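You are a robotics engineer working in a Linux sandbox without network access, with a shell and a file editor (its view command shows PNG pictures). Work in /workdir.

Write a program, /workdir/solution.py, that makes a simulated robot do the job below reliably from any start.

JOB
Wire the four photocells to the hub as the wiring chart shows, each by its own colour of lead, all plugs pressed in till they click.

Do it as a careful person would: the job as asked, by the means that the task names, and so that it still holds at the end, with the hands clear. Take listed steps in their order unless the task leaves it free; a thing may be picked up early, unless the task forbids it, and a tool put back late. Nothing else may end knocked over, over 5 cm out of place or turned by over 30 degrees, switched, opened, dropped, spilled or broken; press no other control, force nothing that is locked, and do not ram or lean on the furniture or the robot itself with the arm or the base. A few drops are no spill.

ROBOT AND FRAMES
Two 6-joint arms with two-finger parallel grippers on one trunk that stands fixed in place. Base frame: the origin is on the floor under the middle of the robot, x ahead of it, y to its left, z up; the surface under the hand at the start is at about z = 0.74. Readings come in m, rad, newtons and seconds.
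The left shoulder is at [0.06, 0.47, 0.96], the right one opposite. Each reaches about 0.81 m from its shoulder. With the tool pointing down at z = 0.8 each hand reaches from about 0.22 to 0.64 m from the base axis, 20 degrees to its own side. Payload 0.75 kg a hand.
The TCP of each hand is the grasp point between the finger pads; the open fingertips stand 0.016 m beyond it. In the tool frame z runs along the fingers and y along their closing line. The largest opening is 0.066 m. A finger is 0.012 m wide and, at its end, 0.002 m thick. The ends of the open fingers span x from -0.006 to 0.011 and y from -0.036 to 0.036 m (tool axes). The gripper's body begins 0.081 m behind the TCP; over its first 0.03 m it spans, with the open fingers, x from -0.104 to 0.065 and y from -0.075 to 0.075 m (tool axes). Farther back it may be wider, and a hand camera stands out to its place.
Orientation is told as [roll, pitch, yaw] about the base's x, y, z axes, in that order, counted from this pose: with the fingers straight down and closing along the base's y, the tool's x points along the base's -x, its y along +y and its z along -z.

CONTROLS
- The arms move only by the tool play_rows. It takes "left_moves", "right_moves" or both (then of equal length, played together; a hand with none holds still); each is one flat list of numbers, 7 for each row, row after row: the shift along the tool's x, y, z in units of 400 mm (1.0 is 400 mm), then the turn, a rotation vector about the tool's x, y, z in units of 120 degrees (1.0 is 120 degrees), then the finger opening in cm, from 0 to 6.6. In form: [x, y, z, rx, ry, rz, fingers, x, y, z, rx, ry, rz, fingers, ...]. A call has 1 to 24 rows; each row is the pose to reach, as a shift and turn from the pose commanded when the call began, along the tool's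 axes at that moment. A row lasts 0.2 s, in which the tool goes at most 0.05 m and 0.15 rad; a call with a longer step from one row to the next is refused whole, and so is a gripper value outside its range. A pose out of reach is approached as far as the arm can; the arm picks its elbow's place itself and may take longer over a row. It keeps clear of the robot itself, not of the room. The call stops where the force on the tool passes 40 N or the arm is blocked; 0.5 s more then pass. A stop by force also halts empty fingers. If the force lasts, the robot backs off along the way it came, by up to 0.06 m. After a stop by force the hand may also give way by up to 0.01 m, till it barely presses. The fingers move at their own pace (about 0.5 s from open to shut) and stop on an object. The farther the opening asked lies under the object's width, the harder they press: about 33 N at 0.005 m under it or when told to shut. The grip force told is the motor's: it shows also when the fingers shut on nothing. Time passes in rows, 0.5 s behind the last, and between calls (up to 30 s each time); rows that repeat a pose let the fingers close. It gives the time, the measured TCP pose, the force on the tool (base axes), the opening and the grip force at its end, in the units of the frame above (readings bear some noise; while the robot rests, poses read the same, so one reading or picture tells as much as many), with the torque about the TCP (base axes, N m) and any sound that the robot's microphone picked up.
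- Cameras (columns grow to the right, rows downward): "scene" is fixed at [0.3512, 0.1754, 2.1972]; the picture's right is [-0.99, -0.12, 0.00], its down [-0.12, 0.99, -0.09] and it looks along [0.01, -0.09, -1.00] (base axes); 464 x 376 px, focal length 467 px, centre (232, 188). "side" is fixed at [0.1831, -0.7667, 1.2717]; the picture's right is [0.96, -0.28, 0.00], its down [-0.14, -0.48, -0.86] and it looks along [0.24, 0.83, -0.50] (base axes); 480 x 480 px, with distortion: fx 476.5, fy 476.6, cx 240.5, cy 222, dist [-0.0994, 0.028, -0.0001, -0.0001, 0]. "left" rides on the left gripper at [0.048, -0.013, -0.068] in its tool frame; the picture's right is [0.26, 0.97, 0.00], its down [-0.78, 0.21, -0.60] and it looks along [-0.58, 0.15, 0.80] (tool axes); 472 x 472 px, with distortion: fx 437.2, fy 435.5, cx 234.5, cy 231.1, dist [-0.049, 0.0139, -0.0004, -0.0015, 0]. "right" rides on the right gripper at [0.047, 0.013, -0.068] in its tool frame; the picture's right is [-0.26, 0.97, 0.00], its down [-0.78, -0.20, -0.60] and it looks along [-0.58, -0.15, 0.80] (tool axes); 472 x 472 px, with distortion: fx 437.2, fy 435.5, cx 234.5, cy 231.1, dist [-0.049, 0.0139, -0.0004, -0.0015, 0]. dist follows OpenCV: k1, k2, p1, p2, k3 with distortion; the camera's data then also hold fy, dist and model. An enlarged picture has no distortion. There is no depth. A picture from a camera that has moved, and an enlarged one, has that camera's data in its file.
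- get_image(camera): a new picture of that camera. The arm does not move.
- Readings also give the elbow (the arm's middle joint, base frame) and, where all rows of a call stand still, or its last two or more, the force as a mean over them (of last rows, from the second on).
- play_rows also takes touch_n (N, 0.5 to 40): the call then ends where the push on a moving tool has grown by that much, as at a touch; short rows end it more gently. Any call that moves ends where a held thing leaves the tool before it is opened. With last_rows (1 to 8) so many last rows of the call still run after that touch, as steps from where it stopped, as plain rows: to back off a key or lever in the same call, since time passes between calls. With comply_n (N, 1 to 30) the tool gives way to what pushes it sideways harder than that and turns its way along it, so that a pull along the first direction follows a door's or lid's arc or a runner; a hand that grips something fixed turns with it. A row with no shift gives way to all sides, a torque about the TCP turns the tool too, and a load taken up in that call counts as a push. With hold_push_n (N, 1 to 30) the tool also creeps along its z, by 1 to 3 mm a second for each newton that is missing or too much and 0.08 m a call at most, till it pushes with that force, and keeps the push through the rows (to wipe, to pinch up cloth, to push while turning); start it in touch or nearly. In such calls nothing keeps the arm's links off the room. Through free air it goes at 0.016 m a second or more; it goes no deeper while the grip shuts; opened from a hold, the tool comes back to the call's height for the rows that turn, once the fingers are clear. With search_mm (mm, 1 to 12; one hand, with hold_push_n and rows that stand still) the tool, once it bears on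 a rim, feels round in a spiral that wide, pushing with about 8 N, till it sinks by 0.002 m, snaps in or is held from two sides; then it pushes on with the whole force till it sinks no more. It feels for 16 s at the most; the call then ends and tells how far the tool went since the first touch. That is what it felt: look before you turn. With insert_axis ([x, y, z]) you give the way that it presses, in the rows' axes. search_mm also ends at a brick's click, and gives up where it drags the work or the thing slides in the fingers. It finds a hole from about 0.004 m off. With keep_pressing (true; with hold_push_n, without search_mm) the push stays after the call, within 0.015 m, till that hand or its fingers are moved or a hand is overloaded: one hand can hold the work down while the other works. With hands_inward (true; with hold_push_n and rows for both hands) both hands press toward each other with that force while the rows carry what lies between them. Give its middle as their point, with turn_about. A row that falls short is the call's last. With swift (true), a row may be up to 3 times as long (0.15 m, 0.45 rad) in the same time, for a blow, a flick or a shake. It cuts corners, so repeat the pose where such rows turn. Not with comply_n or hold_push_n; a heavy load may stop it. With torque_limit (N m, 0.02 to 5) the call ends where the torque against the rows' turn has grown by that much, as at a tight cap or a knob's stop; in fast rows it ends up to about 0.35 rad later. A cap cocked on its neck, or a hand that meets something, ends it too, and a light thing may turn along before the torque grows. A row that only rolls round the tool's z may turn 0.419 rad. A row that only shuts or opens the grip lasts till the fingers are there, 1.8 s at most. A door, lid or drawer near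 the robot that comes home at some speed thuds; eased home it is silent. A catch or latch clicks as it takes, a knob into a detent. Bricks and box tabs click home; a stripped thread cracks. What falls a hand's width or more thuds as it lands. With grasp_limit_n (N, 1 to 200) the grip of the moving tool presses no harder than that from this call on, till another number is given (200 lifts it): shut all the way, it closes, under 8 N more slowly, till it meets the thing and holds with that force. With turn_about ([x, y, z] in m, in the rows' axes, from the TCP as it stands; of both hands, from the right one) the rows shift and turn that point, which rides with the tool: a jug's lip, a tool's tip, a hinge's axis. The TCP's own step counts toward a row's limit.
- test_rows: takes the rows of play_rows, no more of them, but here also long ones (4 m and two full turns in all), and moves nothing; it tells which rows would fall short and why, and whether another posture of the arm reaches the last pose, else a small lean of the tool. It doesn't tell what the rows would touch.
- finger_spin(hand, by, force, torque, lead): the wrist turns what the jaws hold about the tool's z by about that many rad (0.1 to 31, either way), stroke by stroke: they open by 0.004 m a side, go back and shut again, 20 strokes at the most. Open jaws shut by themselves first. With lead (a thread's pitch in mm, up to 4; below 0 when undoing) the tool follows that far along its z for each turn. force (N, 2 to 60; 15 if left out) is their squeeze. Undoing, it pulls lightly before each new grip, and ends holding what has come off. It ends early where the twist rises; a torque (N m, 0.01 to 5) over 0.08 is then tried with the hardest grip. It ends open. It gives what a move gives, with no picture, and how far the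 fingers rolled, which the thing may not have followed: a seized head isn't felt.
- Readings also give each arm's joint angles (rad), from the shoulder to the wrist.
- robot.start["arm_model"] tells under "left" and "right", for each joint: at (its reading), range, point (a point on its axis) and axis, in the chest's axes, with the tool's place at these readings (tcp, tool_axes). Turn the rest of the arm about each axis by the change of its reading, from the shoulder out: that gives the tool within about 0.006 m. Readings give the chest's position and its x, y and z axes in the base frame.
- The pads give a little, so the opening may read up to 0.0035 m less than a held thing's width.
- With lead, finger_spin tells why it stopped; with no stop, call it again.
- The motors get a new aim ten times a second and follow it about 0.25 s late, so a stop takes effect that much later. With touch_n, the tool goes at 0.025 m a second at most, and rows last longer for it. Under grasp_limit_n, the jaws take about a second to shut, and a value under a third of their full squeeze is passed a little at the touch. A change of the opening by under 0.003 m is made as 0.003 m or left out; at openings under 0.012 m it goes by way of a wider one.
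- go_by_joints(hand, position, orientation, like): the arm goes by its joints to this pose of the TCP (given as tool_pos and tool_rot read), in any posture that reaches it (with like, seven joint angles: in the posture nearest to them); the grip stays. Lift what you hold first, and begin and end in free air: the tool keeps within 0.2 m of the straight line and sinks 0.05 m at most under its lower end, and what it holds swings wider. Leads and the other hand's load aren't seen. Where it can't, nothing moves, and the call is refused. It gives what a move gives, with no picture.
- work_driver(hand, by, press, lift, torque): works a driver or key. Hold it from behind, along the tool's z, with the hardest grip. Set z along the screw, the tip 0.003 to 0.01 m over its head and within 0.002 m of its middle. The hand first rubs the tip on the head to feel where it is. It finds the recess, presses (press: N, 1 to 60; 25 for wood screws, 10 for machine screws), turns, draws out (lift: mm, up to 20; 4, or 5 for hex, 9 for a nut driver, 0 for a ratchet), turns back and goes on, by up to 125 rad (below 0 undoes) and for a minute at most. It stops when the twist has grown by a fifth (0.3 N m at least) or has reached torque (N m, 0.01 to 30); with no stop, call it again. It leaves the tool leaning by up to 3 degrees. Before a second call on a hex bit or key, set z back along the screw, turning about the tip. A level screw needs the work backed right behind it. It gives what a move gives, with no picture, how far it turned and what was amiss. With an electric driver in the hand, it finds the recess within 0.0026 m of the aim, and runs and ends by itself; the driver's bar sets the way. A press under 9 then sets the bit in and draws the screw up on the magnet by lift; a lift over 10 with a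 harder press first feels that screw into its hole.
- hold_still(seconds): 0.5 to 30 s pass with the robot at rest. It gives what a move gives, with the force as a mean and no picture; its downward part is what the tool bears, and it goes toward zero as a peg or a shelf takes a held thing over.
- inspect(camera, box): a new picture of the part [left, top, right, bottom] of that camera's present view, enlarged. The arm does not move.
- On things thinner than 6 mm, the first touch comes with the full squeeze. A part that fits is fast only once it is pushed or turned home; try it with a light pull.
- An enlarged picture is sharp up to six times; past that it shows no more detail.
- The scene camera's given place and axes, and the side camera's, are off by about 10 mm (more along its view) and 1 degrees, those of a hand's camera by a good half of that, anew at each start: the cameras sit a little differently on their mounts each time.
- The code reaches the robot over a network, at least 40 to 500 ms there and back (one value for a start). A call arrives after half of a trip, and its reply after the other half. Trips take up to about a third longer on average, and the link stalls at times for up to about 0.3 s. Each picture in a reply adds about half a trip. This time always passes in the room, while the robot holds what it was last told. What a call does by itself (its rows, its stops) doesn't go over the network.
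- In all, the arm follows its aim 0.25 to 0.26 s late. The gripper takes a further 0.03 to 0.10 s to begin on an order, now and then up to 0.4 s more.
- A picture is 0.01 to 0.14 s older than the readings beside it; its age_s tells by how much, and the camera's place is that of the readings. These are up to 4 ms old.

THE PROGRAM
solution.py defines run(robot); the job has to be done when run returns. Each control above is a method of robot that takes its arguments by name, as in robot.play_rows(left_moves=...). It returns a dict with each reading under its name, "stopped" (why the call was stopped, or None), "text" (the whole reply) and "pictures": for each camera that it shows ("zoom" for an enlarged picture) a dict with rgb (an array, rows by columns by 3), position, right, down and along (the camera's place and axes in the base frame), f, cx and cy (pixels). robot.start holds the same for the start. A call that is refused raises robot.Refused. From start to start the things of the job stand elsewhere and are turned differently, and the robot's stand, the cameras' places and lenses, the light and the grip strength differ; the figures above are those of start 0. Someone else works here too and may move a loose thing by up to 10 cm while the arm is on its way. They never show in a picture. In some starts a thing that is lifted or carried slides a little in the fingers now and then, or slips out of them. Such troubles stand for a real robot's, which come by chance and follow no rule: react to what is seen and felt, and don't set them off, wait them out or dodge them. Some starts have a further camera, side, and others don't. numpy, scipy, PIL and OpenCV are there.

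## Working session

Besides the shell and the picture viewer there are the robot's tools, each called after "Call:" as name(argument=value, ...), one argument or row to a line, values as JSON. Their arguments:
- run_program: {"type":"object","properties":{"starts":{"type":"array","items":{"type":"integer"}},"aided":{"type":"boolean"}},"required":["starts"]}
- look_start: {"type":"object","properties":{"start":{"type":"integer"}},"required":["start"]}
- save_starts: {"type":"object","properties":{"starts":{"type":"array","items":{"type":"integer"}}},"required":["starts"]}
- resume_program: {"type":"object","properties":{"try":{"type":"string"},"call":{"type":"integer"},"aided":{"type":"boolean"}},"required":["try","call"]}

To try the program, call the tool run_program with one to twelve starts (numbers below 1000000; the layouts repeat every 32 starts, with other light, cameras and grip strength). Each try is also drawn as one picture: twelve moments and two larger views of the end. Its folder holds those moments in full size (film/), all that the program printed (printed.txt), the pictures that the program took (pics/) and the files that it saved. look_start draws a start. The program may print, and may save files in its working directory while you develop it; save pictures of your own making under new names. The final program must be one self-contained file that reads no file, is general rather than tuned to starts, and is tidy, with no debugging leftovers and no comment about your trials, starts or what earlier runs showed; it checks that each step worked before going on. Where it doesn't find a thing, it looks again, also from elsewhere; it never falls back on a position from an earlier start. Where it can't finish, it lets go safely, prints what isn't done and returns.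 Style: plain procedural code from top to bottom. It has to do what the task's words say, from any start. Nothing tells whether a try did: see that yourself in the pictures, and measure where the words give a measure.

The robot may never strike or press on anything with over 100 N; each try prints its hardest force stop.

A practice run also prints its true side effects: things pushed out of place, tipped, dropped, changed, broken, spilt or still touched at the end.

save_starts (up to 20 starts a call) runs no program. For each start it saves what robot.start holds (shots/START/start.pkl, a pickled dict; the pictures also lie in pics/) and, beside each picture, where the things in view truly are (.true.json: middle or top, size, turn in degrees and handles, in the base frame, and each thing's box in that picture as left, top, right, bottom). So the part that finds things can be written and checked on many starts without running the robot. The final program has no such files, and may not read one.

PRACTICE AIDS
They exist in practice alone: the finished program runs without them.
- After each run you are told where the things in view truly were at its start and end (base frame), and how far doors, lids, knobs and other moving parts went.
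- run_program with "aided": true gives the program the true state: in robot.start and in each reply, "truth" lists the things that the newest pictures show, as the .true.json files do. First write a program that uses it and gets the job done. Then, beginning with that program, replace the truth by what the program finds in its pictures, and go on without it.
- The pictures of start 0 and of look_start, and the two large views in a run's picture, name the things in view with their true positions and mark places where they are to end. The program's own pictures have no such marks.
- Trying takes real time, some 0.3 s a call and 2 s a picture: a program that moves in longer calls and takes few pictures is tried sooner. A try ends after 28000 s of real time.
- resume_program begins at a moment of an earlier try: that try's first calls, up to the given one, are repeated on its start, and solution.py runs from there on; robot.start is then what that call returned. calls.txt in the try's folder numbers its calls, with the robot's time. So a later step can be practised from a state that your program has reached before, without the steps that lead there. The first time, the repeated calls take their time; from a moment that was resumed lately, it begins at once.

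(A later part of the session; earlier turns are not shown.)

```bash
cd /workdir && cat src/70_steps.py
```

```text
# ---------------------------------------------------------------- taking hold of leads

ABOVE_CORDS = 1.06  # a cord that is plugged in at both ends can't be lifted higher
SHEDDING = [(0.12, 0, 0), (-0.06, 0, 1.2), (0.04, 0.09, 0.3), (0.04, -0.09, 0.3)]  # ahead, left, dip


def rise(hand, z):
    """Go straight up to a height. Over the rig the hand feels its way, and shakes off a cord that holds it back."""
    def goal():
        return shifted(tool(hand), (z - tool(hand)[2, 3]) * UP)

    if tool(hand)[2, 3] > z - 0.03:
        return
    if not (known.seated and over_rig(hand)):
        move(hand, goal())
    elif not feel_toward({hand: goal()}):
        camera, heading = known.mount[hand][:3, 3], np.arctan2(*tool(hand)[1::-1, 2])
        slack = apply(tool(hand), camera) - 0.03 * UP
        for ahead, left, dip in SHEDDING:
            R = aim(heading, dip)
            T = pose(R, slack + about_z(heading) @ [ahead, left, 0] - R @ camera)
            if ease(hand, T, known.opening[hand], known.seated) > 0:
                move_by(hand, (slack - apply(tool(hand), camera)) * UP, 0.01)
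                feel_toward({hand: T})
                z = max(z, tool(hand)[2, 3] + 0.08)
                if feel_toward({hand: goal()}):
                    return
        raise Trouble(f"a cord holds the {hand} hand back")


def backed_off(T, back, up=0.0):
    return shifted(T, up * UP - back * T[:3, 2])


def park(hand):
    rise(hand, ABOVE_CORDS if over_rig(hand) else 0.98)
    known.opening[hand] = OPEN
    move(hand, park_pose(hand))


def let_go(hand, opening=0.03):
    """Open the fingers and draw them off the lead: back, or straight up where they are low among the cords."""
    known.grip[hand] = None
    set_fingers(hand, opening)
    if over_rig(hand) and tool(hand)[2, 3] < 0.93:
        rise(hand, ABOVE_CORDS)
    else:
        move(hand, backed_off(tool(hand), 0.07), 0.02)


def check_grip(hand):
    """Make sure that a hand still has what it took."""
    log("grip", hand, known.grip[hand], 1e3 * width(hand), known.last[hand + "_grip_force"])  #D
    if known.grip[hand] and width(hand) < EMPTY:
        known.grip[hand] = None
        raise Trouble(f"the {hand} hand has lost the lead")
    if known.grip[hand] and width(hand) > 0.0145:
        known.grip[hand] = None
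        raise Trouble(f"the {hand} hand has caught more than one lead's end")
    if known.grip[hand] == "plug" and width(hand) < 0.009:
        known.grip[hand] = "cord"
        raise Trouble(f"the {hand} hand holds the cord instead of the plug")


def note_grip(hand, thing, grip):
    """Note how a hand has shut on a plug or cord, which the fingers bring to the middle between them."""
    seen = inverse(tool(hand)) @ thing
    known.grip[hand] = grip
    known.held[hand] = frame_along(seen[:3, 2] * [1, 0, 1], seen[:3, 3] * [1, 0, 1])
    check_grip(hand)


def close_on(hand, thing, grip):
    set_fingers(hand, 0)
    note_grip(hand, thing, grip)


def places_to_hold(view, colour):
    """(grip, frame, how good) for the places at which a lead that lies in a view could be held."""
    plugs = [T for T in lying_plugs(view, colour) if clearance(T[None, :3, 3]) > 0.01]
    cords = [T for T in lying_cords(view, colour, 1) if clearance(T[None, :3, 3]) > 0.004]
    cords = [T for T, free in zip(cords, uncrowded(view, colour, cords, BESIDE_CORD)) if free]
    places = []
    for plug in plugs:  # of a lead that crosses another, the end that is far from it comes away best
        merit = 1 - 5 * max(0, 0.09 - distance_from_others(view, colour, apply(plug, -NECK * UP)))
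        free = uncrowded(view, colour, [plug], BESIDE_PLUG)[0]
        neck = neck_of(view, colour, plug, cords)
        places += [("plug", plug, merit if free else merit - 2)] + ([] if neck is None else [("neck", neck, merit)])
    for T in cords[::3]:
        from_end = min([np.linalg.norm(T[:3, 3] - plug[:3, 3]) for plug in plugs], default=0.1)
        places += [("cord", frame_along(s * T[:3, 2], T[:3, 3]), -4 * from_end) for s in (1, -1)]
    return places


def places_on_rig(colour):
    """The same for a lead that has fallen on the rig, which the hands look at from all round."""
    above, views = scene_view(apply(known.rig, [0.05, 0, 0]), 0.55), []
    for hand in SIDE:
        for heading, dip in ((0.1, 1.4), (0.5, 1.85), (0.8, 1.57), (1.3, 1.57)):
            R = aim(-heading * SIDE[hand], dip)
            T = pose(R, apply(known.rig, [0.05, 0.05 * SIDE[hand], 0.04]) - R @ apply(known.mount[hand], 0.38 * UP))
            if ease(hand, T, OPEN) > 0:
                move(hand, T)
                views.append(hand_view(hand))
        park(hand)
    VIEWS.append([above] + views)  #D
    cords = [T for T in raised_cords(above, views, colour)
             if clearance_from_rig(T[None, :3, 3]) > 0.006 and clearance_from_chart(T[None, :3, 3]) > 0.025]
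    return [("cord", frame_along(s * T[:3, 2], T[:3, 3]), free - abs(T[2, 2]))
            for T, free in zip(cords, uncrowded(above, colour, cords, BESIDE_CORD)) for s in (1, -1)]


def ways_to_pick(places, wanted):
    """The ways to pick a lead up at some places; wanted tells what each (hand, grip) is worth."""
    ways = []
    for grip, place, merit in places:
        for hand in SIDE:
            for lean in LEANS[grip] if (hand, grip) in wanted else []:
                grasp = lying_grasp(place, grip, lean)
                room = min(ease(hand, shifted(grasp, 0.008 * is_raised(place) * UP), 0.026, known.seated),
                           -strain(hand, shifted(grasp, 0.1 * UP)) / 0.2)
                if room > 0.1:
                    rating = min(room, 0.6) + merit + wanted[hand, grip] - abs(lean - LEANS[grip][0])
                    ways.append(SimpleNamespace(rating=rating, hand=hand, grip=grip, place=place, grasp=grasp))
                if room > 0.6:
                    break
    return ways


def table_views():
    return [scene_view(np.array([0.4, y, TABLE_Z]), 0.55) for y in (0.42, 0, -0.42)]


def find_lead(colour, wanted):
    """The best way to pick up a lead, or None. The scene camera looks first, then the hands' cameras."""
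    def fresh_ways(places):
        return [way for way in ways_to_pick(places, wanted) if 2 > sum(
            np.linalg.norm(way.grasp[:3, 3] - place) < 0.03 for place in known.tried[colour])]

    ways = [way for view in table_views() for way in fresh_ways(places_to_hold(view, colour))]
    if not ways and any(grip == "cord" for _, grip in wanted):
        ways = fresh_ways(places_on_rig(colour))
    for hand in SIDE:
        if not ways:
            for x, y in ((0.36, 0.55), (0.22, 0.55), (0.22, 0.3), (0.36, 0.3), (0.24, 0.06)):
                move(hand, pose(aim(-0.3 * SIDE[hand], 1.85), [x, y * SIDE[hand], 1.0]))
                ways += fresh_ways(places_to_hold(hand_view(hand), colour))
            park(hand)
    return max(ways, key=lambda way: way.rating, default=None)


def look_closer(colour, planned, wanted):
    """The way to pick a lead off the table, near a planned one, as the hand's own camera shows it."""
    hand = planned.hand
    above = shifted(planned.grasp, 0.04 * planned.place[:3, 2] * (planned.grip != "plug") + 0.09 * UP)
    move(hand, shifted(above, 0.1 * UP))
    move(hand, above)
    ways = ways_to_pick(places_to_hold(hand_view(hand), colour), {key: wanted[key] for key in wanted if key[0] == hand})
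    if not ways:
        raise Trouble(f"the {colour} lead is no longer where it was")
    return max(ways, key=lambda way: way.rating - 5 * np.linalg.norm(way.place[:3, 2:] - planned.place[:3, 2:]))


def pick_up(colour, way, wanted):
    """Take a lying lead and lift it."""
    hand = way.hand
    known.tried[colour].append(way.grasp[:3, 3])
    log("pick", hand, way.grip, way.place[:3, 3], way.place[:3, 2], way.rating)  #D
    known.opening[hand] = OPEN
    if is_raised(way.place):
        move(hand, shifted(way.grasp, (0.99 - way.grasp[2, 3]) * UP))
        set_fingers(hand, 0.022)
    else:
        way = look_closer(colour, way, wanted)
    log("pick", hand, way.grip, way.place[:3, 3], way.place[:3, 2], way.rating)  #D
    known.opening[hand] = 0.028 if way.grip == "plug" else 0.022
    move(hand, shifted(way.grasp, 0.07 * UP))
    settle(hand, shifted(way.grasp, 0.016 * UP), 0.002, 3)
    move(hand, way.grasp, 0.005)
    log("pick error", tool(hand)[:3, 3] - way.grasp[:3, 3], known.last[hand + "_ft_force"])  #D
    if tool(hand)[2, 3] > way.grasp[2, 3] + 0.007:
        raise Trouble(f"the {hand} hand does not get down to the {colour} lead")
    if known.last[hand + "_ft_force"][2] < 5:  # the fingertips don't touch yet
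        move(hand, shifted(way.grasp, -0.002 * UP), 0.005)
    snap(hand, tag="to pick")  #D
    close_on(hand, way.place, way.grip)
    move_by(hand, 0.06 * UP, 0.015)
    snap(hand, tag="picked")  #D
    rise(hand, 0.96)
    check_grip(hand)


def lift_off_rig(hand):
    """Over a rig with cords on it, lift a lead all the way before it is carried off: it may lie under them."""
    rise(hand, 0.96)
    if known.seated and over_rig(hand) and tool(hand)[2, 3] < 1.2:
        move(hand, carrying_pose(hand, np.minimum(tool(hand)[:3, 3], [0.4, 1, 2])))
        rise(hand, 1.28)


def hanger_on(holder, colour):
    """Hold a lead high over the table. Returns the colour of a second lead that moves along with it, or None."""
    hand, place, views = other(holder), np.array([0.35, 0.33 * SIDE[holder], 1.34]), []
    loose = [name for name in COLOURS if name not in (colour, *known.seated.values())]
    if not loose:
        return None
    lift_off_rig(holder)
    carry(holder, carrying_pose(holder, np.array([0.35, tool(holder)[1, 3], place[2]])))
    for ahead in (0.07, 0):
        carry(holder, carrying_pose(holder, place + [ahead, 0, 0]))
        settle(hand, pose(aim(1.35 * SIDE[holder], 0.63), [0.3, 0.1 * SIDE[hand], 1.07]), 0.007)
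        views.append(hand_view(hand))
    check_grip(holder)
    return next((name for name in loose if has_moved(views, name)), None)


def room_to_take(hand, plug, heading, holding):
    """How well a hand can take a plug that hangs under the other hand at a pose (as ease tells)."""
    grasp = hanging_grasp(plug, heading, "plug")
    return min(hands_gap({hand: grasp, other(hand): holding}) / 0.025,
               *[ease(hand, backed_off(grasp, back), OPEN, known.seated) for back in (0, 0.1)])


def wait_for_plug(hand, plug, reach, holding):
    """Put an empty hand where it sees all within reach of an expected plug. Returns its heading."""
    known.opening[hand] = OPEN
    heading, _ = best_heading(hand, lambda h: room_to_take(hand, plug, h, holding))
    rise(hand, 0.95)
    move(hand, shifted(hanging_grasp(plug, heading, "plug"), 0.02 * UP - (0.06 + reach) * about_z(heading)[:, 0]))
    return heading


def still_plug(hand, colour, guess, reach, within):
    """Watch the plug that hangs within reach of a guess till it is still. Returns its pose, or None."""
    seen = []
    for look in range(14):
        rest(0.6)
        check_grip(other(hand))
        plug = hanging_plug(hand_view(hand), colour, guess, reach)
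        if plug is not None:
            seen.append(plug)
        if len(seen) > 1 and np.linalg.norm(seen[-1][:3, 3] - seen[-2][:3, 3]) < within:
            return seen[-1]
        if look > 2 * len(seen) + 1:
            break
    return None


def take_hanging(hand, colour, plug, heading, grip):
    """Close in on a hanging plug, looking again on the way, and take it or its neck."""
    holding = tool(other(hand))
    if grip == "plug" and room_to_take(hand, plug, heading, holding) < 0.2:
        heading = wait_for_plug(hand, plug, 0.04, holding)
        log("new heading", np.degrees(heading), room_to_take(hand, plug, heading, holding))  #D
    forward = about_z(heading)[:, 0]
    known.opening[hand] = 0.046
    for back in (0.05, 0.025, 0.025):
        facing = plug if grip == "plug" else frame_along(-UP, plug[:3, 3])
        settle(hand, shifted(hanging_grasp(facing, heading, "plug"), -back * forward), 0.003, 2)
        before, plug = plug, still_plug(hand, colour, plug, 0.035, 0.0025)
        if plug is None:
            raise Trouble(f"the hanging {colour} plug is out of sight")
        if back < 0.03 and np.linalg.norm(plug[:3, 3] - before[:3, 3]) < 0.005:
            break
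    log("drop", known.grip[other(hand)], tool(other(hand))[:3, 3] - plug[:3, 3])  #D
    place = plug if grip == "plug" else neck_over(plug)
    for askew in (1, 0.6, 0.25):  # where room is short, the hand follows less of the plug's slant
        grasp = hanging_grasp(frame_along(askew * place[:3, 2] - (1 - askew) * UP, place[:3, 3]), heading, grip)
        if ease(hand, grasp, 0.046, known.seated) > -0.4 and hands_gap({hand: grasp, other(hand): holding}) > 0.012:
            break
    else:
        raise Trouble(f"the {colour} plug hangs out of reach")
    if grip == "neck":  # a bent cord may run well to one side
        known.opening[hand] = OPEN
        move(hand, shifted(grasp, -0.03 * forward))
    for deeper in (0, 0.014, -0.012) if grip == "neck" else (0,):
        settle(hand, shifted(grasp, deeper * forward), 0.0015, 3)
        snap(hand, tag="to close")  #D
        log("gap", hands_gap({name: tool(name) for name in SIDE}))  #D
        opening, known.grip[hand] = known.opening[hand], "cord"
        set_fingers(hand, 0)
        if width(hand) > EMPTY:
            break
        known.grip[hand] = None
        set_fingers(hand, opening)
    else:
        raise Trouble(f"the {hand} hand misses the hanging {colour} lead")
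    note_grip(hand, plug, grip)


def turn_over(hand, place):
    """Bring a hand with a plug to a place with its camera on top, so that the cord leaves the plug downward.

    It rolls on its own side with the fingers down, where the cord can't wind round them.
    """
    inward = -np.pi / 2 * SIDE[hand]
    side, over = np.array([0.36, 0.36 * SIDE[hand], 1.19]), aim(inward + np.pi, np.pi + 0.26)
    for T in (carrying_pose(hand, side + 0.14 * UP), pose(aim(inward, 1.2), side),
              pose(aim(inward + np.pi, np.pi - 1.2), side), pose(over, side + 0.2 * UP), pose(over, place)):
        carry(hand, T)
        TAG[0] = "turn"; scene_view(tool(hand)[:3, 3] - 0.15 * UP, 0.6); TAG[0] = ""  #D


def straighten(holder):
    """Draw the kinks out of a lead that hangs by one plug. Tells whether it came taut.

    The other hand shuts around the cord, which runs free in the gap behind the fingertips, and strokes down it
    till the far plug pulls at the holder.
    """
    hand, top = other(holder), HANDOVER + 0.45 * UP
    park(hand)
    turn_over(holder, top)
    around = pose(aim(-np.pi / 2 * SIDE[hand], 0), top - [0, 0.028 * SIDE[hand], 0.09])
    for back in (0.22, 0.09, 0):
        move(hand, backed_off(around, back), 0.03 if back else 0.012)
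        rest(1); snap(hand, tag="around")  #D
    set_fingers(hand, 0)
    snap(hand, tag="caged")  #D
    log("caged", 1e3 * width(hand))  #D
    move(hand, shifted(around, -0.13 * UP), 0.012)
    move(holder, pose(swing(tool(holder)[:3, :3] @ known.held[holder][:3, 2], UP) @ tool(holder)[:3, :3], top))
    slack, taut = tool(holder)[2, 3], False
    while not taut and tool(hand)[2, 3] > top[2] - 0.45:
        move_by(hand, -0.012 * UP, 0.006)
        taut = tool(holder)[2, 3] < slack - 0.003
        log("comb", round(top[2] - tool(hand)[2, 3], 3), 1e3 * (slack - tool(holder)[2, 3]), 1e3 * width(hand), known.last[hand + "_ft_force"], known.last[holder + "_ft_force"])  #D
        snap(hand, tag="comb")  #D
    move_by(hand, 0.03 * UP, 0.01)
    let_go(hand, OPEN)
    check_grip(holder)
    return taut


def hang_out(hand, colour, drops):
    """The other hand holds its lead at one of these heights over this one, till a plug hangs in view.

    Returns the plug's pose, or None, and this hand's heading.
    """
    holder, expected = other(hand), frame_along(-UP, HANDOVER)
    lift_off_rig(holder)
    carry(holder, carrying_pose(holder, np.array([0.33, tool(holder)[1, 3], HANDOVER[2] + drops[0]])))
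    heading = wait_for_plug(hand, expected, 0.075, tool(holder))
    for drop in drops:
        carry(holder, carrying_pose(holder, HANDOVER + [-0.02, 0.03 * SIDE[holder], drop]))
        plug = still_plug(hand, colour, expected, 0.085, 0.006)
        if plug is not None:
            break
    return plug, heading


def take_far_end(hand, colour, grip):
    """Take the far end of the lead that the other hand holds; a kinked lead is straightened first."""
    holder = other(hand)
    drops = (0.31, 0.22, 0.38) if known.grip[holder] == "cord" else (0.365, 0.29, 0.2)
    plug, heading = hang_out(hand, colour, drops)
    if known.grip[holder] == "plug" and (known.troubles or plug is None or angle_between(plug[:3, 2], -UP) > 0.45):
        straighten(holder)
        plug, heading = hang_out(hand, colour, drops)
    if plug is None:
        park(hand)
        lay_down(holder)
        raise Trouble(f"no {colour} plug hangs in view")
    if known.grip[holder] == "neck" and tool(holder)[2, 3] - plug[2, 3] < 0.29:
        known.grip[holder] = "cord"
    take_hanging(hand, colour, plug, heading, grip)


def draw_off(hand, colour):
    """Take a lead that hangs on the one in the other hand by a plug, draw it off, and lay it down."""
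    holder = other(hand)
    try:
        plug, heading = hang_out(hand, colour, (0.5, 0.4, 0.3))
        if plug is None:
            raise Trouble(f"the {colour} lead is tangled with another")
        take_hanging(hand, colour, plug, heading, "plug")
        for out, z in ((0.13, {hand: 1.27, holder: 1.48}), (0.5, {hand: 1.3, holder: 1.35})):
            if not feel_toward({name: carrying_pose(name, np.array([0.33, out * SIDE[name], z[name]])) for name in SIDE}):
                raise Trouble(f"the {colour} lead is knotted to another")
            log("apart", out, [known.last[h + "_ft_force"] for h in SIDE], [tool(h)[:3, 3] for h in SIDE])  #D
            TAG[0] = "apart"; scene_view(np.array([0.33, 0, 1.2]), 1.2); TAG[0] = ""  #D
    except Trouble:
        let_go(hand)
        park(hand)
        lay_down(holder)
        raise
    lay_down(hand)


def turn_to_offer(hand, plug, heading):
    """How the other hand is to turn so that the plug under it is upright and this hand has room to take it."""
    now, upright = tool(other(hand)), turn_of(swing(plug[:3, 2], -UP))

    def rate(R):
        holding = pose(R @ now[:3, :3], now[:3, 3])
        turned = holding @ inverse(now) @ plug
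        room = min(0.6, ease(other(hand), holding, 0, known.seated), room_to_take(hand, turned, heading, holding))
        return room - 0.7 * max(0.15, angle_between(turned[:3, 2], -UP)) - 0.1 * np.linalg.norm(turn_of(R))

    return max((about_z(yaw) @ turn(share * upright) for yaw in np.arange(-3, 4) * 0.2 for share in (0, 0.5, 1)),
               key=rate)


def take_near_end(hand, colour, socket):
    """Take the plug that hangs under the other hand, of a lead whose far end already sits in a socket.

    The cord is held out toward the robot, so that it leads away from both hands; after a trouble, more to one side.
    """
    holder, toward = other(hand), [0.2, 0.1 * SIDE[hand] * known.troubles, 0]
    place = socket_place(socket) * [1, 1, 0] + 0.18 * unit((toward - socket_place(socket)) * [1, 1, 0]) + HANDOVER[2] * UP
    neck = max(NECK, np.linalg.norm(known.held[holder][:3, 3]) - 0.015)
    expected, holding = frame_along(-UP, place), carrying_pose(holder, place + neck * UP)
    heading = wait_for_plug(hand, expected, 0.05, holding)
    rise(holder, 1.0)
    move(holder, carrying_pose(holder, (socket_place(socket) + place) * [0.5, 0.5, 0] + 1.1 * UP))
    carry(holder, holding)
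    for turns_left in (2, 1, 0):
        plug = still_plug(hand, colour, shifted(expected, 0.015 * UP), 0.075, 0.004)
        if plug is None:
            known.grip[holder] = "cord"
            raise Trouble(f"no {colour} plug hangs in view")
        R = turn_to_offer(hand, plug, heading)
        log("offer", np.degrees(heading), np.degrees(turn_of(R)).round(), room_to_take(hand, plug, heading, tool(holder)))  #D
        if not turns_left or np.allclose(R, np.eye(3)):
            break
        carry(holder, pose(R @ tool(holder)[:3, :3], tool(holder)[:3, 3]))
    take_hanging(hand, colour, plug, heading, "plug")


def put_below(hand):
    """Of two hands that hold a lead, bring this one below the other.

    They face each other all the way, so that the cord keeps off the grippers; if it catches, the other hand lets go.
    """
    apart = tool(hand)[:3, 3] - tool(other(hand))[:3, 3]
    if apart[2] > 0:
        half = min(0.14, 0.45 * np.linalg.norm(apart))
        middle = HANDOVER + (0.375 - half) * UP
        for angle in np.radians([45, 90, 135, 160]):
            out = half * np.array([0, SIDE[hand] * np.sin(angle), np.cos(angle)])
            goals = {hand: carrying_pose(hand, middle + out), other(hand): carrying_pose(other(hand), middle - out)}
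            if not feel_toward(goals):
                let_go(other(hand))
                raise Trouble("the cord has caught on a gripper")
            TAG[0] = "swap"; scene_view(middle, 0.5); TAG[0] = ""  #D


def place_to_lay(hand, socket, pickers):
    """Where to lay the plug of a lead whose other end sits in a socket, so that one of the pickers can take it."""
    def rate(plug):
        laying = min(ease(hand, shifted(laying_pose(hand, plug), z * UP), 0.03, known.seated) for z in (0, 0.12))
        picking = max(ease(picker, lying_grasp(plug, "plug", LEANS["plug"][0]), 0.028, known.seated) for picker in pickers)
        away = plug[:3, 3] - socket_place(socket)
        return 3 * min(0.3, laying) + np.clip(picking, 0, 0.6) + 0.1 * plug[:3, 2] @ unit(away) - np.linalg.norm(away)

    span = np.arange(-0.24, 0.25, 0.04)
    spots = socket_place(socket) * [1, 1, 0] + grid(span, span, [LYING_Z])
    return max((frame_along(direction, spot) for spot in spots for direction in level_directions(8)
                if clearance(spot[None]) > 0.035 and np.linalg.norm(spot - socket_place(socket)) < 0.29), key=rate)


def laying_pose(hand, plug):
    """The tool pose in which the end that a hand holds is just above a lying plug's pose."""
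    grip = known.grip[hand]
    place = plug if grip == "plug" else shifted(plug, -NECK * plug[:3, 2])
    return shifted(lying_grasp(place, grip, LEANS[grip][0]), 0.012 * UP)


def lay_down(hand, socket=None, pickers=SIDE):
    """Lay a lead on the table: beside the rig if its other end sits in a socket, else on the hand's own side."""
    rise(hand, 0.98)
    if socket is None:
        plug = frame_along([-1, 0, 0], [0.3, 0.4 * SIDE[hand], LYING_Z])
        carry(hand, carrying_pose(hand, np.array([0.47, 0.4 * SIDE[hand], TABLE_Z + 0.42])))
    else:
        plug = place_to_lay(hand, socket, pickers)
        move(hand, shifted(laying_pose(hand, plug), 0.17 * UP), 0.02)
    log("lay", plug[:3, 3], plug[:3, 2])  #D
    for shift in (0.04 * plug[:3, 2] + 0.07 * UP, 0):  # the plug is drawn along, so that it comes to lie straight
        move(hand, shifted(laying_pose(hand, plug), shift), 0.02)
    known.grip[hand] = None
    set_fingers(hand, 0.03)
    park(hand)


def unplug(hand, colour, socket):
    """Pull a plug out of its socket again."""
    plugged = [name for name in known.seated if name != socket]
    plug = frame_along(-UP, socket_place(socket) + PLUG_FACE * UP)
    grasp = hanging_grasp(plug, plug_in_heading(hand, socket, USUAL_HOLD, plugged)[0], "plug")
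    known.opening[hand] = 0.026
    move(hand, backed_off(grasp, 0.05, 0.1))
    move(hand, backed_off(grasp, 0.04))
    move(hand, backed_off(grasp, 0.01), 0.01)
    settle(hand, grasp)
    close_on(hand, plug, "plug")
    known.grip[hand], pops = None, known.sounds["pop"]
    bear_on(hand, known.held[hand][:3, 3], -np.arange(8, 35, 2), lambda _: known.sounds["pop"] > pops)
    if known.sounds["pop"] == pops:
        raise Trouble(f"the {colour} plug does not come out of {socket}")
    known.grip[hand] = "plug"
    del known.seated[socket]
    move_by(hand, 0.03 * UP, 0.01)
```

```bash
cd /workdir && cat src/00_head.py src/10_geometry.py src/20_arm.py src/65_room.py
```

```text
"""Wire the four photocells to the hub as the wiring chart shows."""

from collections import Counter
from contextlib import suppress
from types import SimpleNamespace

import cv2
import numpy as np
from scipy import ndimage
from scipy.optimize import least_squares
from scipy.spatial import KDTree
from scipy.spatial.transform import Rotation

UP = np.array([0.0, 0.0, 1.0])
FINGERS_DOWN = np.diag([-1.0, 1.0, -1.0])
TABLE_Z = 0.74
SIDE = {"left": 1, "right": -1}
COLOURS = ("red", "green", "blue", "yellow")

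# What is known of the robot and the bench; filled in as the job goes on.
known = SimpleNamespace()


class Trouble(Exception):
    """A step did not work."""


# ---------------------------------------------------------------- geometry

def unit(v):
    v = np.asarray(v, float)
    return v / (np.linalg.norm(v, axis=-1, keepdims=True) + 1e-12)


def turn(vector):
    return Rotation.from_rotvec(vector).as_matrix()


def turn_of(R):
    return Rotation.from_matrix(R).as_rotvec()


def pose(R=np.eye(3), p=(0, 0, 0)):
    T = np.eye(4)
    T[:3, :3], T[:3, 3] = R, p
    return T


def inverse(T):
    return pose(T[:3, :3].T, -T[:3, :3].T @ T[:3, 3])


def apply(T, points):
    return np.asarray(points, float) @ T[:3, :3].T + T[:3, 3]


def shifted(T, by):
    return pose(T[:3, :3], T[:3, 3] + by)


def nudged(T, step):
    """T after a shift (step[:3]) and a turn (step[3:]) in its own axes."""
    return T @ pose(turn(step[3:]), step[:3])


def frame_along(z, p=(0, 0, 0)):
    """Some frame at p with the given z axis."""
    z = unit(z)
    x = unit(np.cross(np.eye(3)[np.argmin(np.abs(z))], z))
    return pose(np.column_stack([x, np.cross(z, x), z]), p)


def swing(a, b):
    """The smallest rotation that takes direction a to direction b."""
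    axis = np.cross(unit(a), unit(b))
    return turn(unit(axis) * np.arctan2(np.linalg.norm(axis), unit(a) @ unit(b)))


def angle_between(a, b):
    return np.arccos(np.clip(unit(a) @ unit(b), -1, 1))


def aim(heading, dip):
    """Tool axes: fingers toward heading, dipping below level, camera underneath."""
    z = np.array([np.cos(heading) * np.cos(dip), np.sin(heading) * np.cos(dip), -np.sin(dip)])
    y = np.array([-np.sin(heading), np.cos(heading), 0])
    return np.column_stack([np.cross(y, z), y, z])


def grid(*axes):
    return np.stack(np.meshgrid(*axes, indexing="ij"), -1).reshape(-1, len(axes))


# ---------------------------------------------------------------- the arms

UPPER_ARM, FOREARM, HAND, ELBOW_BEND = 0.30585, 0.30, 0.1997, 0.19595
JOINTS_LOW = np.array([-3.0, -1.75, 0.45, -2.85, 0.3, -2.85])
JOINTS_HIGH = np.array([3.0, 1.17, 3.0, 2.85, 2.1, 2.85])
DEAD_BAND = np.radians([0.25, 0.52, 0.38, 0.1, 0.05, 0.15])
STIFFNESS = np.array([44, 225, 200, 42, 40, 7.0])  # N m for each rad that a joint is held off its aim


def about_z(a):
    c, s = np.cos(a), np.sin(a)
    return np.array([[c, -s, 0], [s, c, 0], [0, 0, 1]])


def about_y(a):
    c, s = np.cos(a), np.sin(a)
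    return np.array([[c, 0, s], [0, 1, 0], [-s, 0, c]])


def other(hand):
    return "right" if hand == "left" else "left"


def shoulder(hand):
    return np.array([0.06, 0.47 * SIDE[hand], 0.96])


def tool_at(hand, q):
    s = -SIDE[hand]
    upper = about_z(s * q[0]) @ about_y(q[1] + ELBOW_BEND)
    fore = about_z(s * q[0]) @ about_y(q[1] + q[2])
    R = fore @ about_z(s * q[3]) @ about_y(q[4]) @ about_z(s * q[5])
    return pose(R, shoulder(hand) + UPPER_ARM * upper[:, 2] + FOREARM * fore[:, 2] + HAND * R[:, 2])


def joints_for(hand, T):
    """Joint angles for a tool pose, elbow up; the arm is stretched where the pose is too far."""
    s, wrist = -SIDE[hand], T[:3, 3] - HAND * T[:3, 2] - shoulder(hand)
    heading = np.arctan2(wrist[1], wrist[0])
    bend = np.arccos(np.clip((wrist @ wrist - UPPER_ARM ** 2 - FOREARM ** 2) / (2 * UPPER_ARM * FOREARM), -1, 1))
    lean = (np.arctan2(np.hypot(*wrist[:2]), wrist[2])
            - np.arctan2(FOREARM * np.sin(bend), UPPER_ARM + FOREARM * np.cos(bend)))
    M = (about_z(heading) @ about_y(lean + bend)).T @ T[:3, :3]
    return np.array([s * heading, lean - ELBOW_BEND, bend + ELBOW_BEND, s * np.arctan2(M[1, 2], M[0, 2]),
                     np.arccos(np.clip(M[2, 2], -1, 1)), s * np.arctan2(M[2, 1], -M[2, 0])])


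def read_tool(hand):
    R = Rotation.from_euler("xyz", known.last[hand + "_tool_rot"]).as_matrix() @ FINGERS_DOWN
    return pose(R, known.last[hand + "_tool_pos"])


def read_joints(hand):
    return np.delete(np.array(known.last[hand + "_joint angles"], float), 2)


def corrected(hand, T, q, offsets):
    """The true pose of a tool that reads T at joint readings q."""
    return tool_at(hand, q + offsets) @ inverse(tool_at(hand, q)) @ T


def tool(hand):
    return corrected(hand, read_tool(hand), read_joints(hand), known.offsets[hand])


def width(hand):
    return known.last[hand + "_width"]


def keep(reply):
    known.last = reply
    known.sounds.update(sound for sound in ("snap", "pop") if sound in str(reply.get("heard")))
    if reply.get("heard") or reply.get("stopped"): log("HEARD", reply.get("heard"), "STOP", reply.get("stopped"))  #D
    return reply


def rest(seconds=0.5):
    return keep(known.robot.hold_still(seconds=seconds))


def play(steps, **options):
    """Play poses that are given, for each hand, in its present tool frame."""
    moves = {hand + "_moves": [float(v) for D in rows for v in (
        *D[:3, 3] / 0.4, *turn_of(D[:3, :3]) / np.radians(120), 100 * known.opening[hand])]
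        for hand, rows in steps.items()}
    try:
        stopped = keep(known.robot.play_rows(**moves, **options))["stopped"]
    except known.robot.Refused as refusal:
        stopped = str(refusal)
    if stopped:
        raise Trouble(stopped)


def past_friction(hand, line):
    """Joint angles to ask for along a line: a joint that turns back must first cross its dead band."""
    start, wound, asked = known.wound[hand], known.wound[hand], [line[0]]
    for q, change in zip(line[1:], np.diff(line, axis=0)):
        wound = np.clip(wound + 4 * change, -DEAD_BAND, DEAD_BAND)
        asked.append(q + wound - start)
    known.wound[hand] = wound
    return asked


def longest_step(path):
    """The longest step of a path in metres, with turns counted by a lever of 0.3 m."""
    return max(max(np.linalg.norm(B[:3, 3] - A[:3, 3]), np.linalg.norm(turn_of(A[:3, :3].T @ B[:3, :3])) * 0.3)
               for A, B in zip(path, path[1:]))


def slopes_of(hand, q, point=(0, 0, 0)):
    """How a point of the tool moves with each joint (3 by 6)."""
    at = apply(tool_at(hand, q), point)
    return np.column_stack([(apply(tool_at(hand, q + 1e-5 * e), point) - at) / 1e-5 for e in np.eye(6)])


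def per_newton(hand, q, point):
    """How far each joint is to be asked past its place for a point of the tool to push down with one newton."""
    return -slopes_of(hand, q, point)[2] / STIFFNESS


def joint_line(hand, first, last, shares):
    """Joint angles at shares of the way from first to last, with the TCP going straight."""
    ends = [tool_at(hand, q)[:3, 3] for q in (first, last)]
    line = first + np.outer(shares, last - first)
    for q, goal in zip(line, ends[0] + np.outer(shares, ends[1] - ends[0])):
        for _ in range(4):
            slopes, miss = slopes_of(hand, q)[:, :3], goal - tool_at(hand, q)[:3, 3]
            q[:3] += np.linalg.solve(slopes.T @ slopes + 0.003 * np.eye(3), slopes.T @ miss)
    return line


def glide(goals, step=0.036, ramp=1, **options):
    """Take one hand or both straight to true poses, speeding up and slowing down over ramp rows."""
    ends = {hand: (joints_for(hand, read_tool(hand)), joints_for(hand, T) - known.offsets[hand])
            for hand, T in goals.items()}
    count = ramp
    while True:
        shares = np.r_[0, np.cumsum(np.convolve(np.ones(count) / count, np.ones(ramp) / ramp))]
        lines = {hand: joint_line(hand, *ends[hand], shares) for hand in ends}
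        longest = max(longest_step([tool_at(hand, q) for q in line]) for hand, line in lines.items())
        if longest <= step:
            break
        count = int(count * longest / step) + 1
        if count > 300:
            raise Trouble("no way for the arm")
    paths = {hand: [tool_at(hand, q) for q in past_friction(hand, line)] for hand, line in lines.items()}
    for first in range(0, len(shares) - 1, 24):
        play({hand: [inverse(path[first]) @ T for T in path[first + 1:first + 25]] for hand, path in paths.items()},
             **options)


def move(hand, T, step=0.036):
    glide({hand: T}, step)


def carry(hand, T):
    """Move a hand from which a lead hangs; ramps as long as one swing of it leave it hanging still."""
    glide({hand: T}, ramp=6)


def move_by(hand, shift, step=0.036):
    move(hand, shifted(tool(hand), shift), step)


def feel_toward(goals):
    """Move one hand or both toward poses, but stop as soon as something holds them back. Tells if they got there."""
    try:
        glide(goals, 0.02, touch_n=20)  # the joints' friction alone can read as 15 N
    except Trouble:
        log("FELT", [(hand, tool(hand)[:3, 3], T[:3, 3], known.last[hand + "_ft_force"]) for hand, T in goals.items()])  #D
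        shot("felt")  #D
        return False
    return True


def settle(hand, T, within=0.0012, tries=4):
    """Correct the hand's place till it lies at T; the joints' friction holds it off."""
    for _ in range(tries):
        if np.linalg.norm(T[:3, 3] - tool(hand)[:3, 3]) < within:
            break
        move(hand, T, 0.025)
    if np.linalg.norm(T[:3, 3] - tool(hand)[:3, 3]) > 0.008:
        raise Trouble(f"the {hand} hand does not get to its place")


def strain(hand, T):
    """How far a pose lies outside the joints' easy range (below 0: inside), in rad."""
    q = joints_for(hand, T)
    return np.max([JOINTS_LOW - q, q - JOINTS_HIGH])


def set_fingers(hand, opening):
    known.opening[hand] = opening
    play({hand: [pose()]})


def bear_on(hand, point, forces, done):
    """Push a point of the tool straight down (below 0: pull it up) with one force after the other till done(force).

    The joints are springs, so each is asked past its place by its share of the load; a plain move
    of the tool would push sideways as well. Where the tool still drifts aside, it is steered back.
    The wrist rocks a little, which keeps a pin from jamming.
    """
    start = asked = joints_for(hand, read_tool(hand))
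    slopes, first = slopes_of(hand, start, point), apply(read_tool(hand), point)
    load, steering = per_newton(hand, start, point), np.zeros(6)
    rocking = np.outer([1, 1, -1, -1, 1, 1, -1, -1, 0], [0, 0, 0, 0, 0, 0.03])

    def ask(line):
        play({hand: [inverse(tool_at(hand, asked)) @ tool_at(hand, q) for q in line]})
        return line[-1]

    for force in forces:
        drift = (apply(read_tool(hand), point) - first) * [1, 1, 0]
        steering[:3] -= np.linalg.pinv(slopes[:, :3]) @ unit(drift) * np.clip(np.linalg.norm(drift) - 0.0012, 0, 0.002)
        loaded = start + force * load + steering
        asked = ask([*np.linspace(asked, loaded, 3)[1:], *(loaded + rocking)])
        if done(force):
            break
    ask(np.linspace(asked, joints_for(hand, read_tool(hand)), 6)[1:])
    known.wound[hand] = np.zeros(6)


# ---------------------------------------------------------------- room for the hand

def box_points(low, high, spacing=0.012):
    return grid(*[np.linspace(a, b, int((b - a) / spacing) + 2) for a, b in zip(low, high)])


# The gripper without its fingers, in the tool frame: rail, motor and wrist, bracket.
GRIPPER = np.r_[box_points([-0.026, -0.075, -0.111], [0.026, 0.075, -0.081]),
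                box_points([-0.03, -0.035, -0.22], [0.03, 0.035, -0.111], 0.025),
                box_points([-0.1045, -0.021, -0.115], [-0.03, 0.021, -0.0957], 0.015)]
BRACKET = np.array([-0.1045, 0, -0.0957])
CAMERA_BODY = box_points([-0.012, -0.012, -0.022], [0.012, 0.012, 0])

# Hub, photocells with their rail, and plate, as boxes in the rig's frame.
RIG_BOXES = [([-0.034, -0.125, 0], [0.015, 0.125, 0.027]), ([-0.008, -0.103, 0], [0.008, 0.103, 0.038]),
             ([0.098, -0.15, 0], [0.158, 0.15, 0.05]), ([-0.048, -0.154, -0.008], [0.16, 0.154, 0])] + [
    ([x - 0.009, y - 0.009, 0], [x + 0.009, y + 0.009, z]) for x, y, z in CELLS]
PLATFORM = ([-0.5, -0.7, 0.77], [0.187, 0.7, 0.832])


def hand_points(hand, opening):
    """Points all over a hand, in the tool frame."""
    fingers = [[x, s * (opening / 2 + 0.002 + 0.446 * min(back, 0.05) * out), 0.016 - back]
               for back in np.arange(0, 0.09, 0.01) for s in (1, -1) for out in (0, 1)
               for x in (-0.002 - 0.351 * back, 0.008 + 0.2 * back)]
    return np.r_[GRIPPER, apply(known.mount[hand], CAMERA_BODY), fingers]


def box_distance(points, low, high):
    beyond = np.maximum(low - points, points - high)
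    return np.min(np.linalg.norm(np.maximum(beyond, 0), axis=-1) + np.minimum(beyond.max(-1), 0))


def clearance_from_rig(points, plugged=()):
    boxes = RIG_BOXES + [(SOCKETS[name] - [0.006, 0.006, 0], SOCKETS[name] + [0.006, 0.006, 0.048]) for name in plugged]
    on_rig = apply(inverse(known.rig), points)
    return min(box_distance(on_rig, *box) for box in boxes)


def clearance_from_chart(points):
    return np.inf if known.chart is None else box_distance(apply(inverse(known.chart), points), *CHART_BOX)


def clearance(points, plugged=()):
    """The least distance of points from the rig, the plugs in it, the chart and the robot's platform."""
    return min(clearance_from_rig(points, plugged), clearance_from_chart(points), box_distance(points, *PLATFORM))


def over_rig(hand):
    """Whether a hand's fingers are over the rig or close beside it."""
    return clearance_from_rig(tool(hand)[None, :3, 3] * [1, 1, 0] + PLATE_Z * UP) < 0.08


def hands_gap(poses):
    """The least distance between the two hands at these poses."""
    left, right = [apply(poses[hand], hand_points(hand, known.opening[hand])) for hand in SIDE]
    return KDTree(left).query(right)[0].min()


def ease(hand, T, opening, plugged=()):
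    """How well a pose suits the arm and the room: below 0 it won't do, 1 is ample."""
    margin = -strain(hand, T) / 0.35
    if margin < 0:
        return margin
    return min(margin, 1, (clearance(apply(T, hand_points(hand, opening)), plugged) - 0.003) / 0.012)


# ---------------------------------------------------------------- poses for taking and plugging

FINGERTIPS = np.array([[-0.002, 0, 0.016], [0.008, 0, 0.016]])
HANDOVER = np.array([0.32, 0, 0.975])
PRESSES = (4, 8, 11, 14, 17, 20, 22, 24, 26)  # newtons; under more, a plug slides in the fingers

# A lead is held by a plug, by its neck (the cord just behind a plug) or anywhere on its cord.
# For each: how far behind the place's middle, how far past it the fingertips reach, and the fingers' lean.
GRIPS = {"plug": (0.004, 0.008, np.radians(38.5)), "neck": (0, 0.012, np.radians(15)), "cord": (0, 0.012, np.radians(15))}
# The leans that may be used on the table, the best first.
LEANS = {"plug": np.radians([34, 28]), "neck": np.radians([15, 0, 30]), "cord": np.radians([15, 0, 30])}


def grasp_pose(place, axis, R, depth):
    """The tool pose with axes R in which the fingertips reach that deep past a place on a plug or cord."""
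    inward = unit(R[:, 2] - (R[:, 2] @ axis) * axis)
    corner = max(FINGERTIPS @ R.T, key=lambda c: c @ inward)
    return pose(R, place + depth * inward - corner)


def is_raised(place):
    return place[2, 3] > PLATE_Z


def lying_grasp(place, grip, lean):
    """The tool pose for a lying plug or cord, with the camera on the side to which its z points."""
    axis = place[:3, 2]
    R = aim(np.arctan2(-axis[1], -axis[0]), np.pi / 2 + lean)
    depth = min(0.008, clearance_from_rig(place[None, :3, 3])) if is_raised(place) else place[2, 3] - TABLE_Z
    return grasp_pose(place[:3, 3] - GRIPS[grip][0] * axis, axis, R, depth)


def neck_over(plug):
    """Where the cord runs upright over a hanging plug; a kink, from which a plug hangs askew, is to lie below."""
    askew = np.clip((angle_between(plug[:3, 2], -UP) - 0.2) / 0.4, 0, 1)
    return frame_along(-UP, plug[:3, 3] + (NECK + 0.03 * askew) * UP - 0.02 * plug[:3, 2] * [1, 1, 0])


def hanging_grasp(place, heading, grip):
    """The tool pose for a plug or a neck whose z points more or less down."""
    behind, depth, lean = GRIPS[grip]
    axis = place[:3, 2]
    R = swing(-UP, axis) @ aim(heading, lean)
    R = R @ about_y(min(0, np.radians(56) + np.arcsin(R[2, 2])))
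    if -np.arcsin(R[2, 2]) > np.radians(41):  # the bracket would meet the cord: let it pass beside it
        forward, left, _ = about_z(np.arctan2(R[1, 2], R[0, 2])).T
        aside = R @ BRACKET @ left
        R = turn(-np.copysign(max(0, 0.038 - abs(aside)), aside) / 0.14 * forward) @ R
    return grasp_pose(place[:3, 3] - behind * axis, axis, R, depth)


USUAL_HOLD = inverse(hanging_grasp(frame_along(-UP), 0, "plug")) @ frame_along(-UP)


def upright_pose(held, tip, heading):
    """The tool pose in which the held plug points down with its tip at a place."""
    R = aim(heading, np.pi / 2 - np.arctan2(held[0, 2], held[2, 2]))
    R = swing(R @ held[:3, 2], -UP) @ R
    return pose(R, tip - R @ apply(held, PLUG_TIP * UP))


def best_heading(hand, rate, inward=0.6):
    """The heading that rates best, with a liking for one turned that far inward, and its rating."""
    rated = [(heading, rate(heading)) for heading in np.radians(np.arange(-110, 111, 5))]
    return max(rated, key=lambda r: r[1] - 0.2 * abs(r[0] + inward * SIDE[hand]))


def room_to_press(hand, held, home, opening, plugged):
    """How well a pose suits pressing the held plug home (as ease tells).

    To press, the arm is asked well past that pose, and it won't be asked into the robot's own platform.
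    """
    q = joints_for(hand, home) - known.offsets[hand]
    asked = tool_at(hand, q + PRESSES[-1] * per_newton(hand, q, apply(held, PLUG_TIP * UP)))
    return min(ease(hand, home, opening, plugged),
               0.5 + box_distance(apply(asked, hand_points(hand, opening)), *PLATFORM) / 0.025)


def plug_in_heading(hand, socket, held, plugged):
    """The best heading for pressing a held plug into a socket, with the camera clear of cords, and its rating."""
    def rate(heading):
        home = upright_pose(held, socket_place(socket) - 0.01 * UP, heading)
        camera = apply(home, line_of_sight[0])
        return min(room_to_press(hand, held, home, 0.024, plugged), -strain(hand, shifted(home, 0.1 * UP)) / 0.25,
                   clearance(apply(home, line_of_sight), plugged) / 0.012,
                   (joints_for(hand, home)[2] - 0.8) / 0.6,  # a stretched arm presses askew
                   *[0.3 + 7 * np.hypot(*(camera - socket_place(name))[:2]) for name in plugged])

    line_of_sight = np.linspace(known.mount[hand][:3, 3], apply(held, -0.01 * UP), 12)[:-3]
    return best_heading(hand, rate)


def carrying_pose(hand, place):
    """The tool pose in which a hand holds a lead out at a place for the other hand."""
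    def at(heading):
        return pose(aim(heading, GRIPS["neck"][2]), place)

    bearing = abs(np.arctan2(*(place - shoulder(hand))[1::-1]))
    return at(best_heading(hand, lambda h: min(1, -strain(hand, at(h)) / 0.35), max(1.2, bearing + 0.35))[0])


def escort_pose(hand, plugging, lean):
    """The pose for the hand that holds one end while the other hand, at a pose, holds the other end's plug.

    It keeps ahead of that hand, lean off the vertical, so that the cord can't catch behind the gripper.
    """
    plug, heading = apply(plugging, known.held[other(hand)][:3, 3]), np.arctan2(*plugging[1::-1, 2])
    poses = {aside: carrying_pose(hand, plug + 0.28 * about_z(heading + aside * SIDE[hand]) @ about_y(lean) @ UP)
             for aside in np.radians([0, 20, 40, 60, 80])}
    wish = np.clip(np.radians(60) + heading * -SIDE[hand], 0.3, 1.0)
    return poses[max(poses, key=lambda aside: min(0.6, ease(hand, poses[aside], 0)) - 0.3 * abs(aside - wish))]
```

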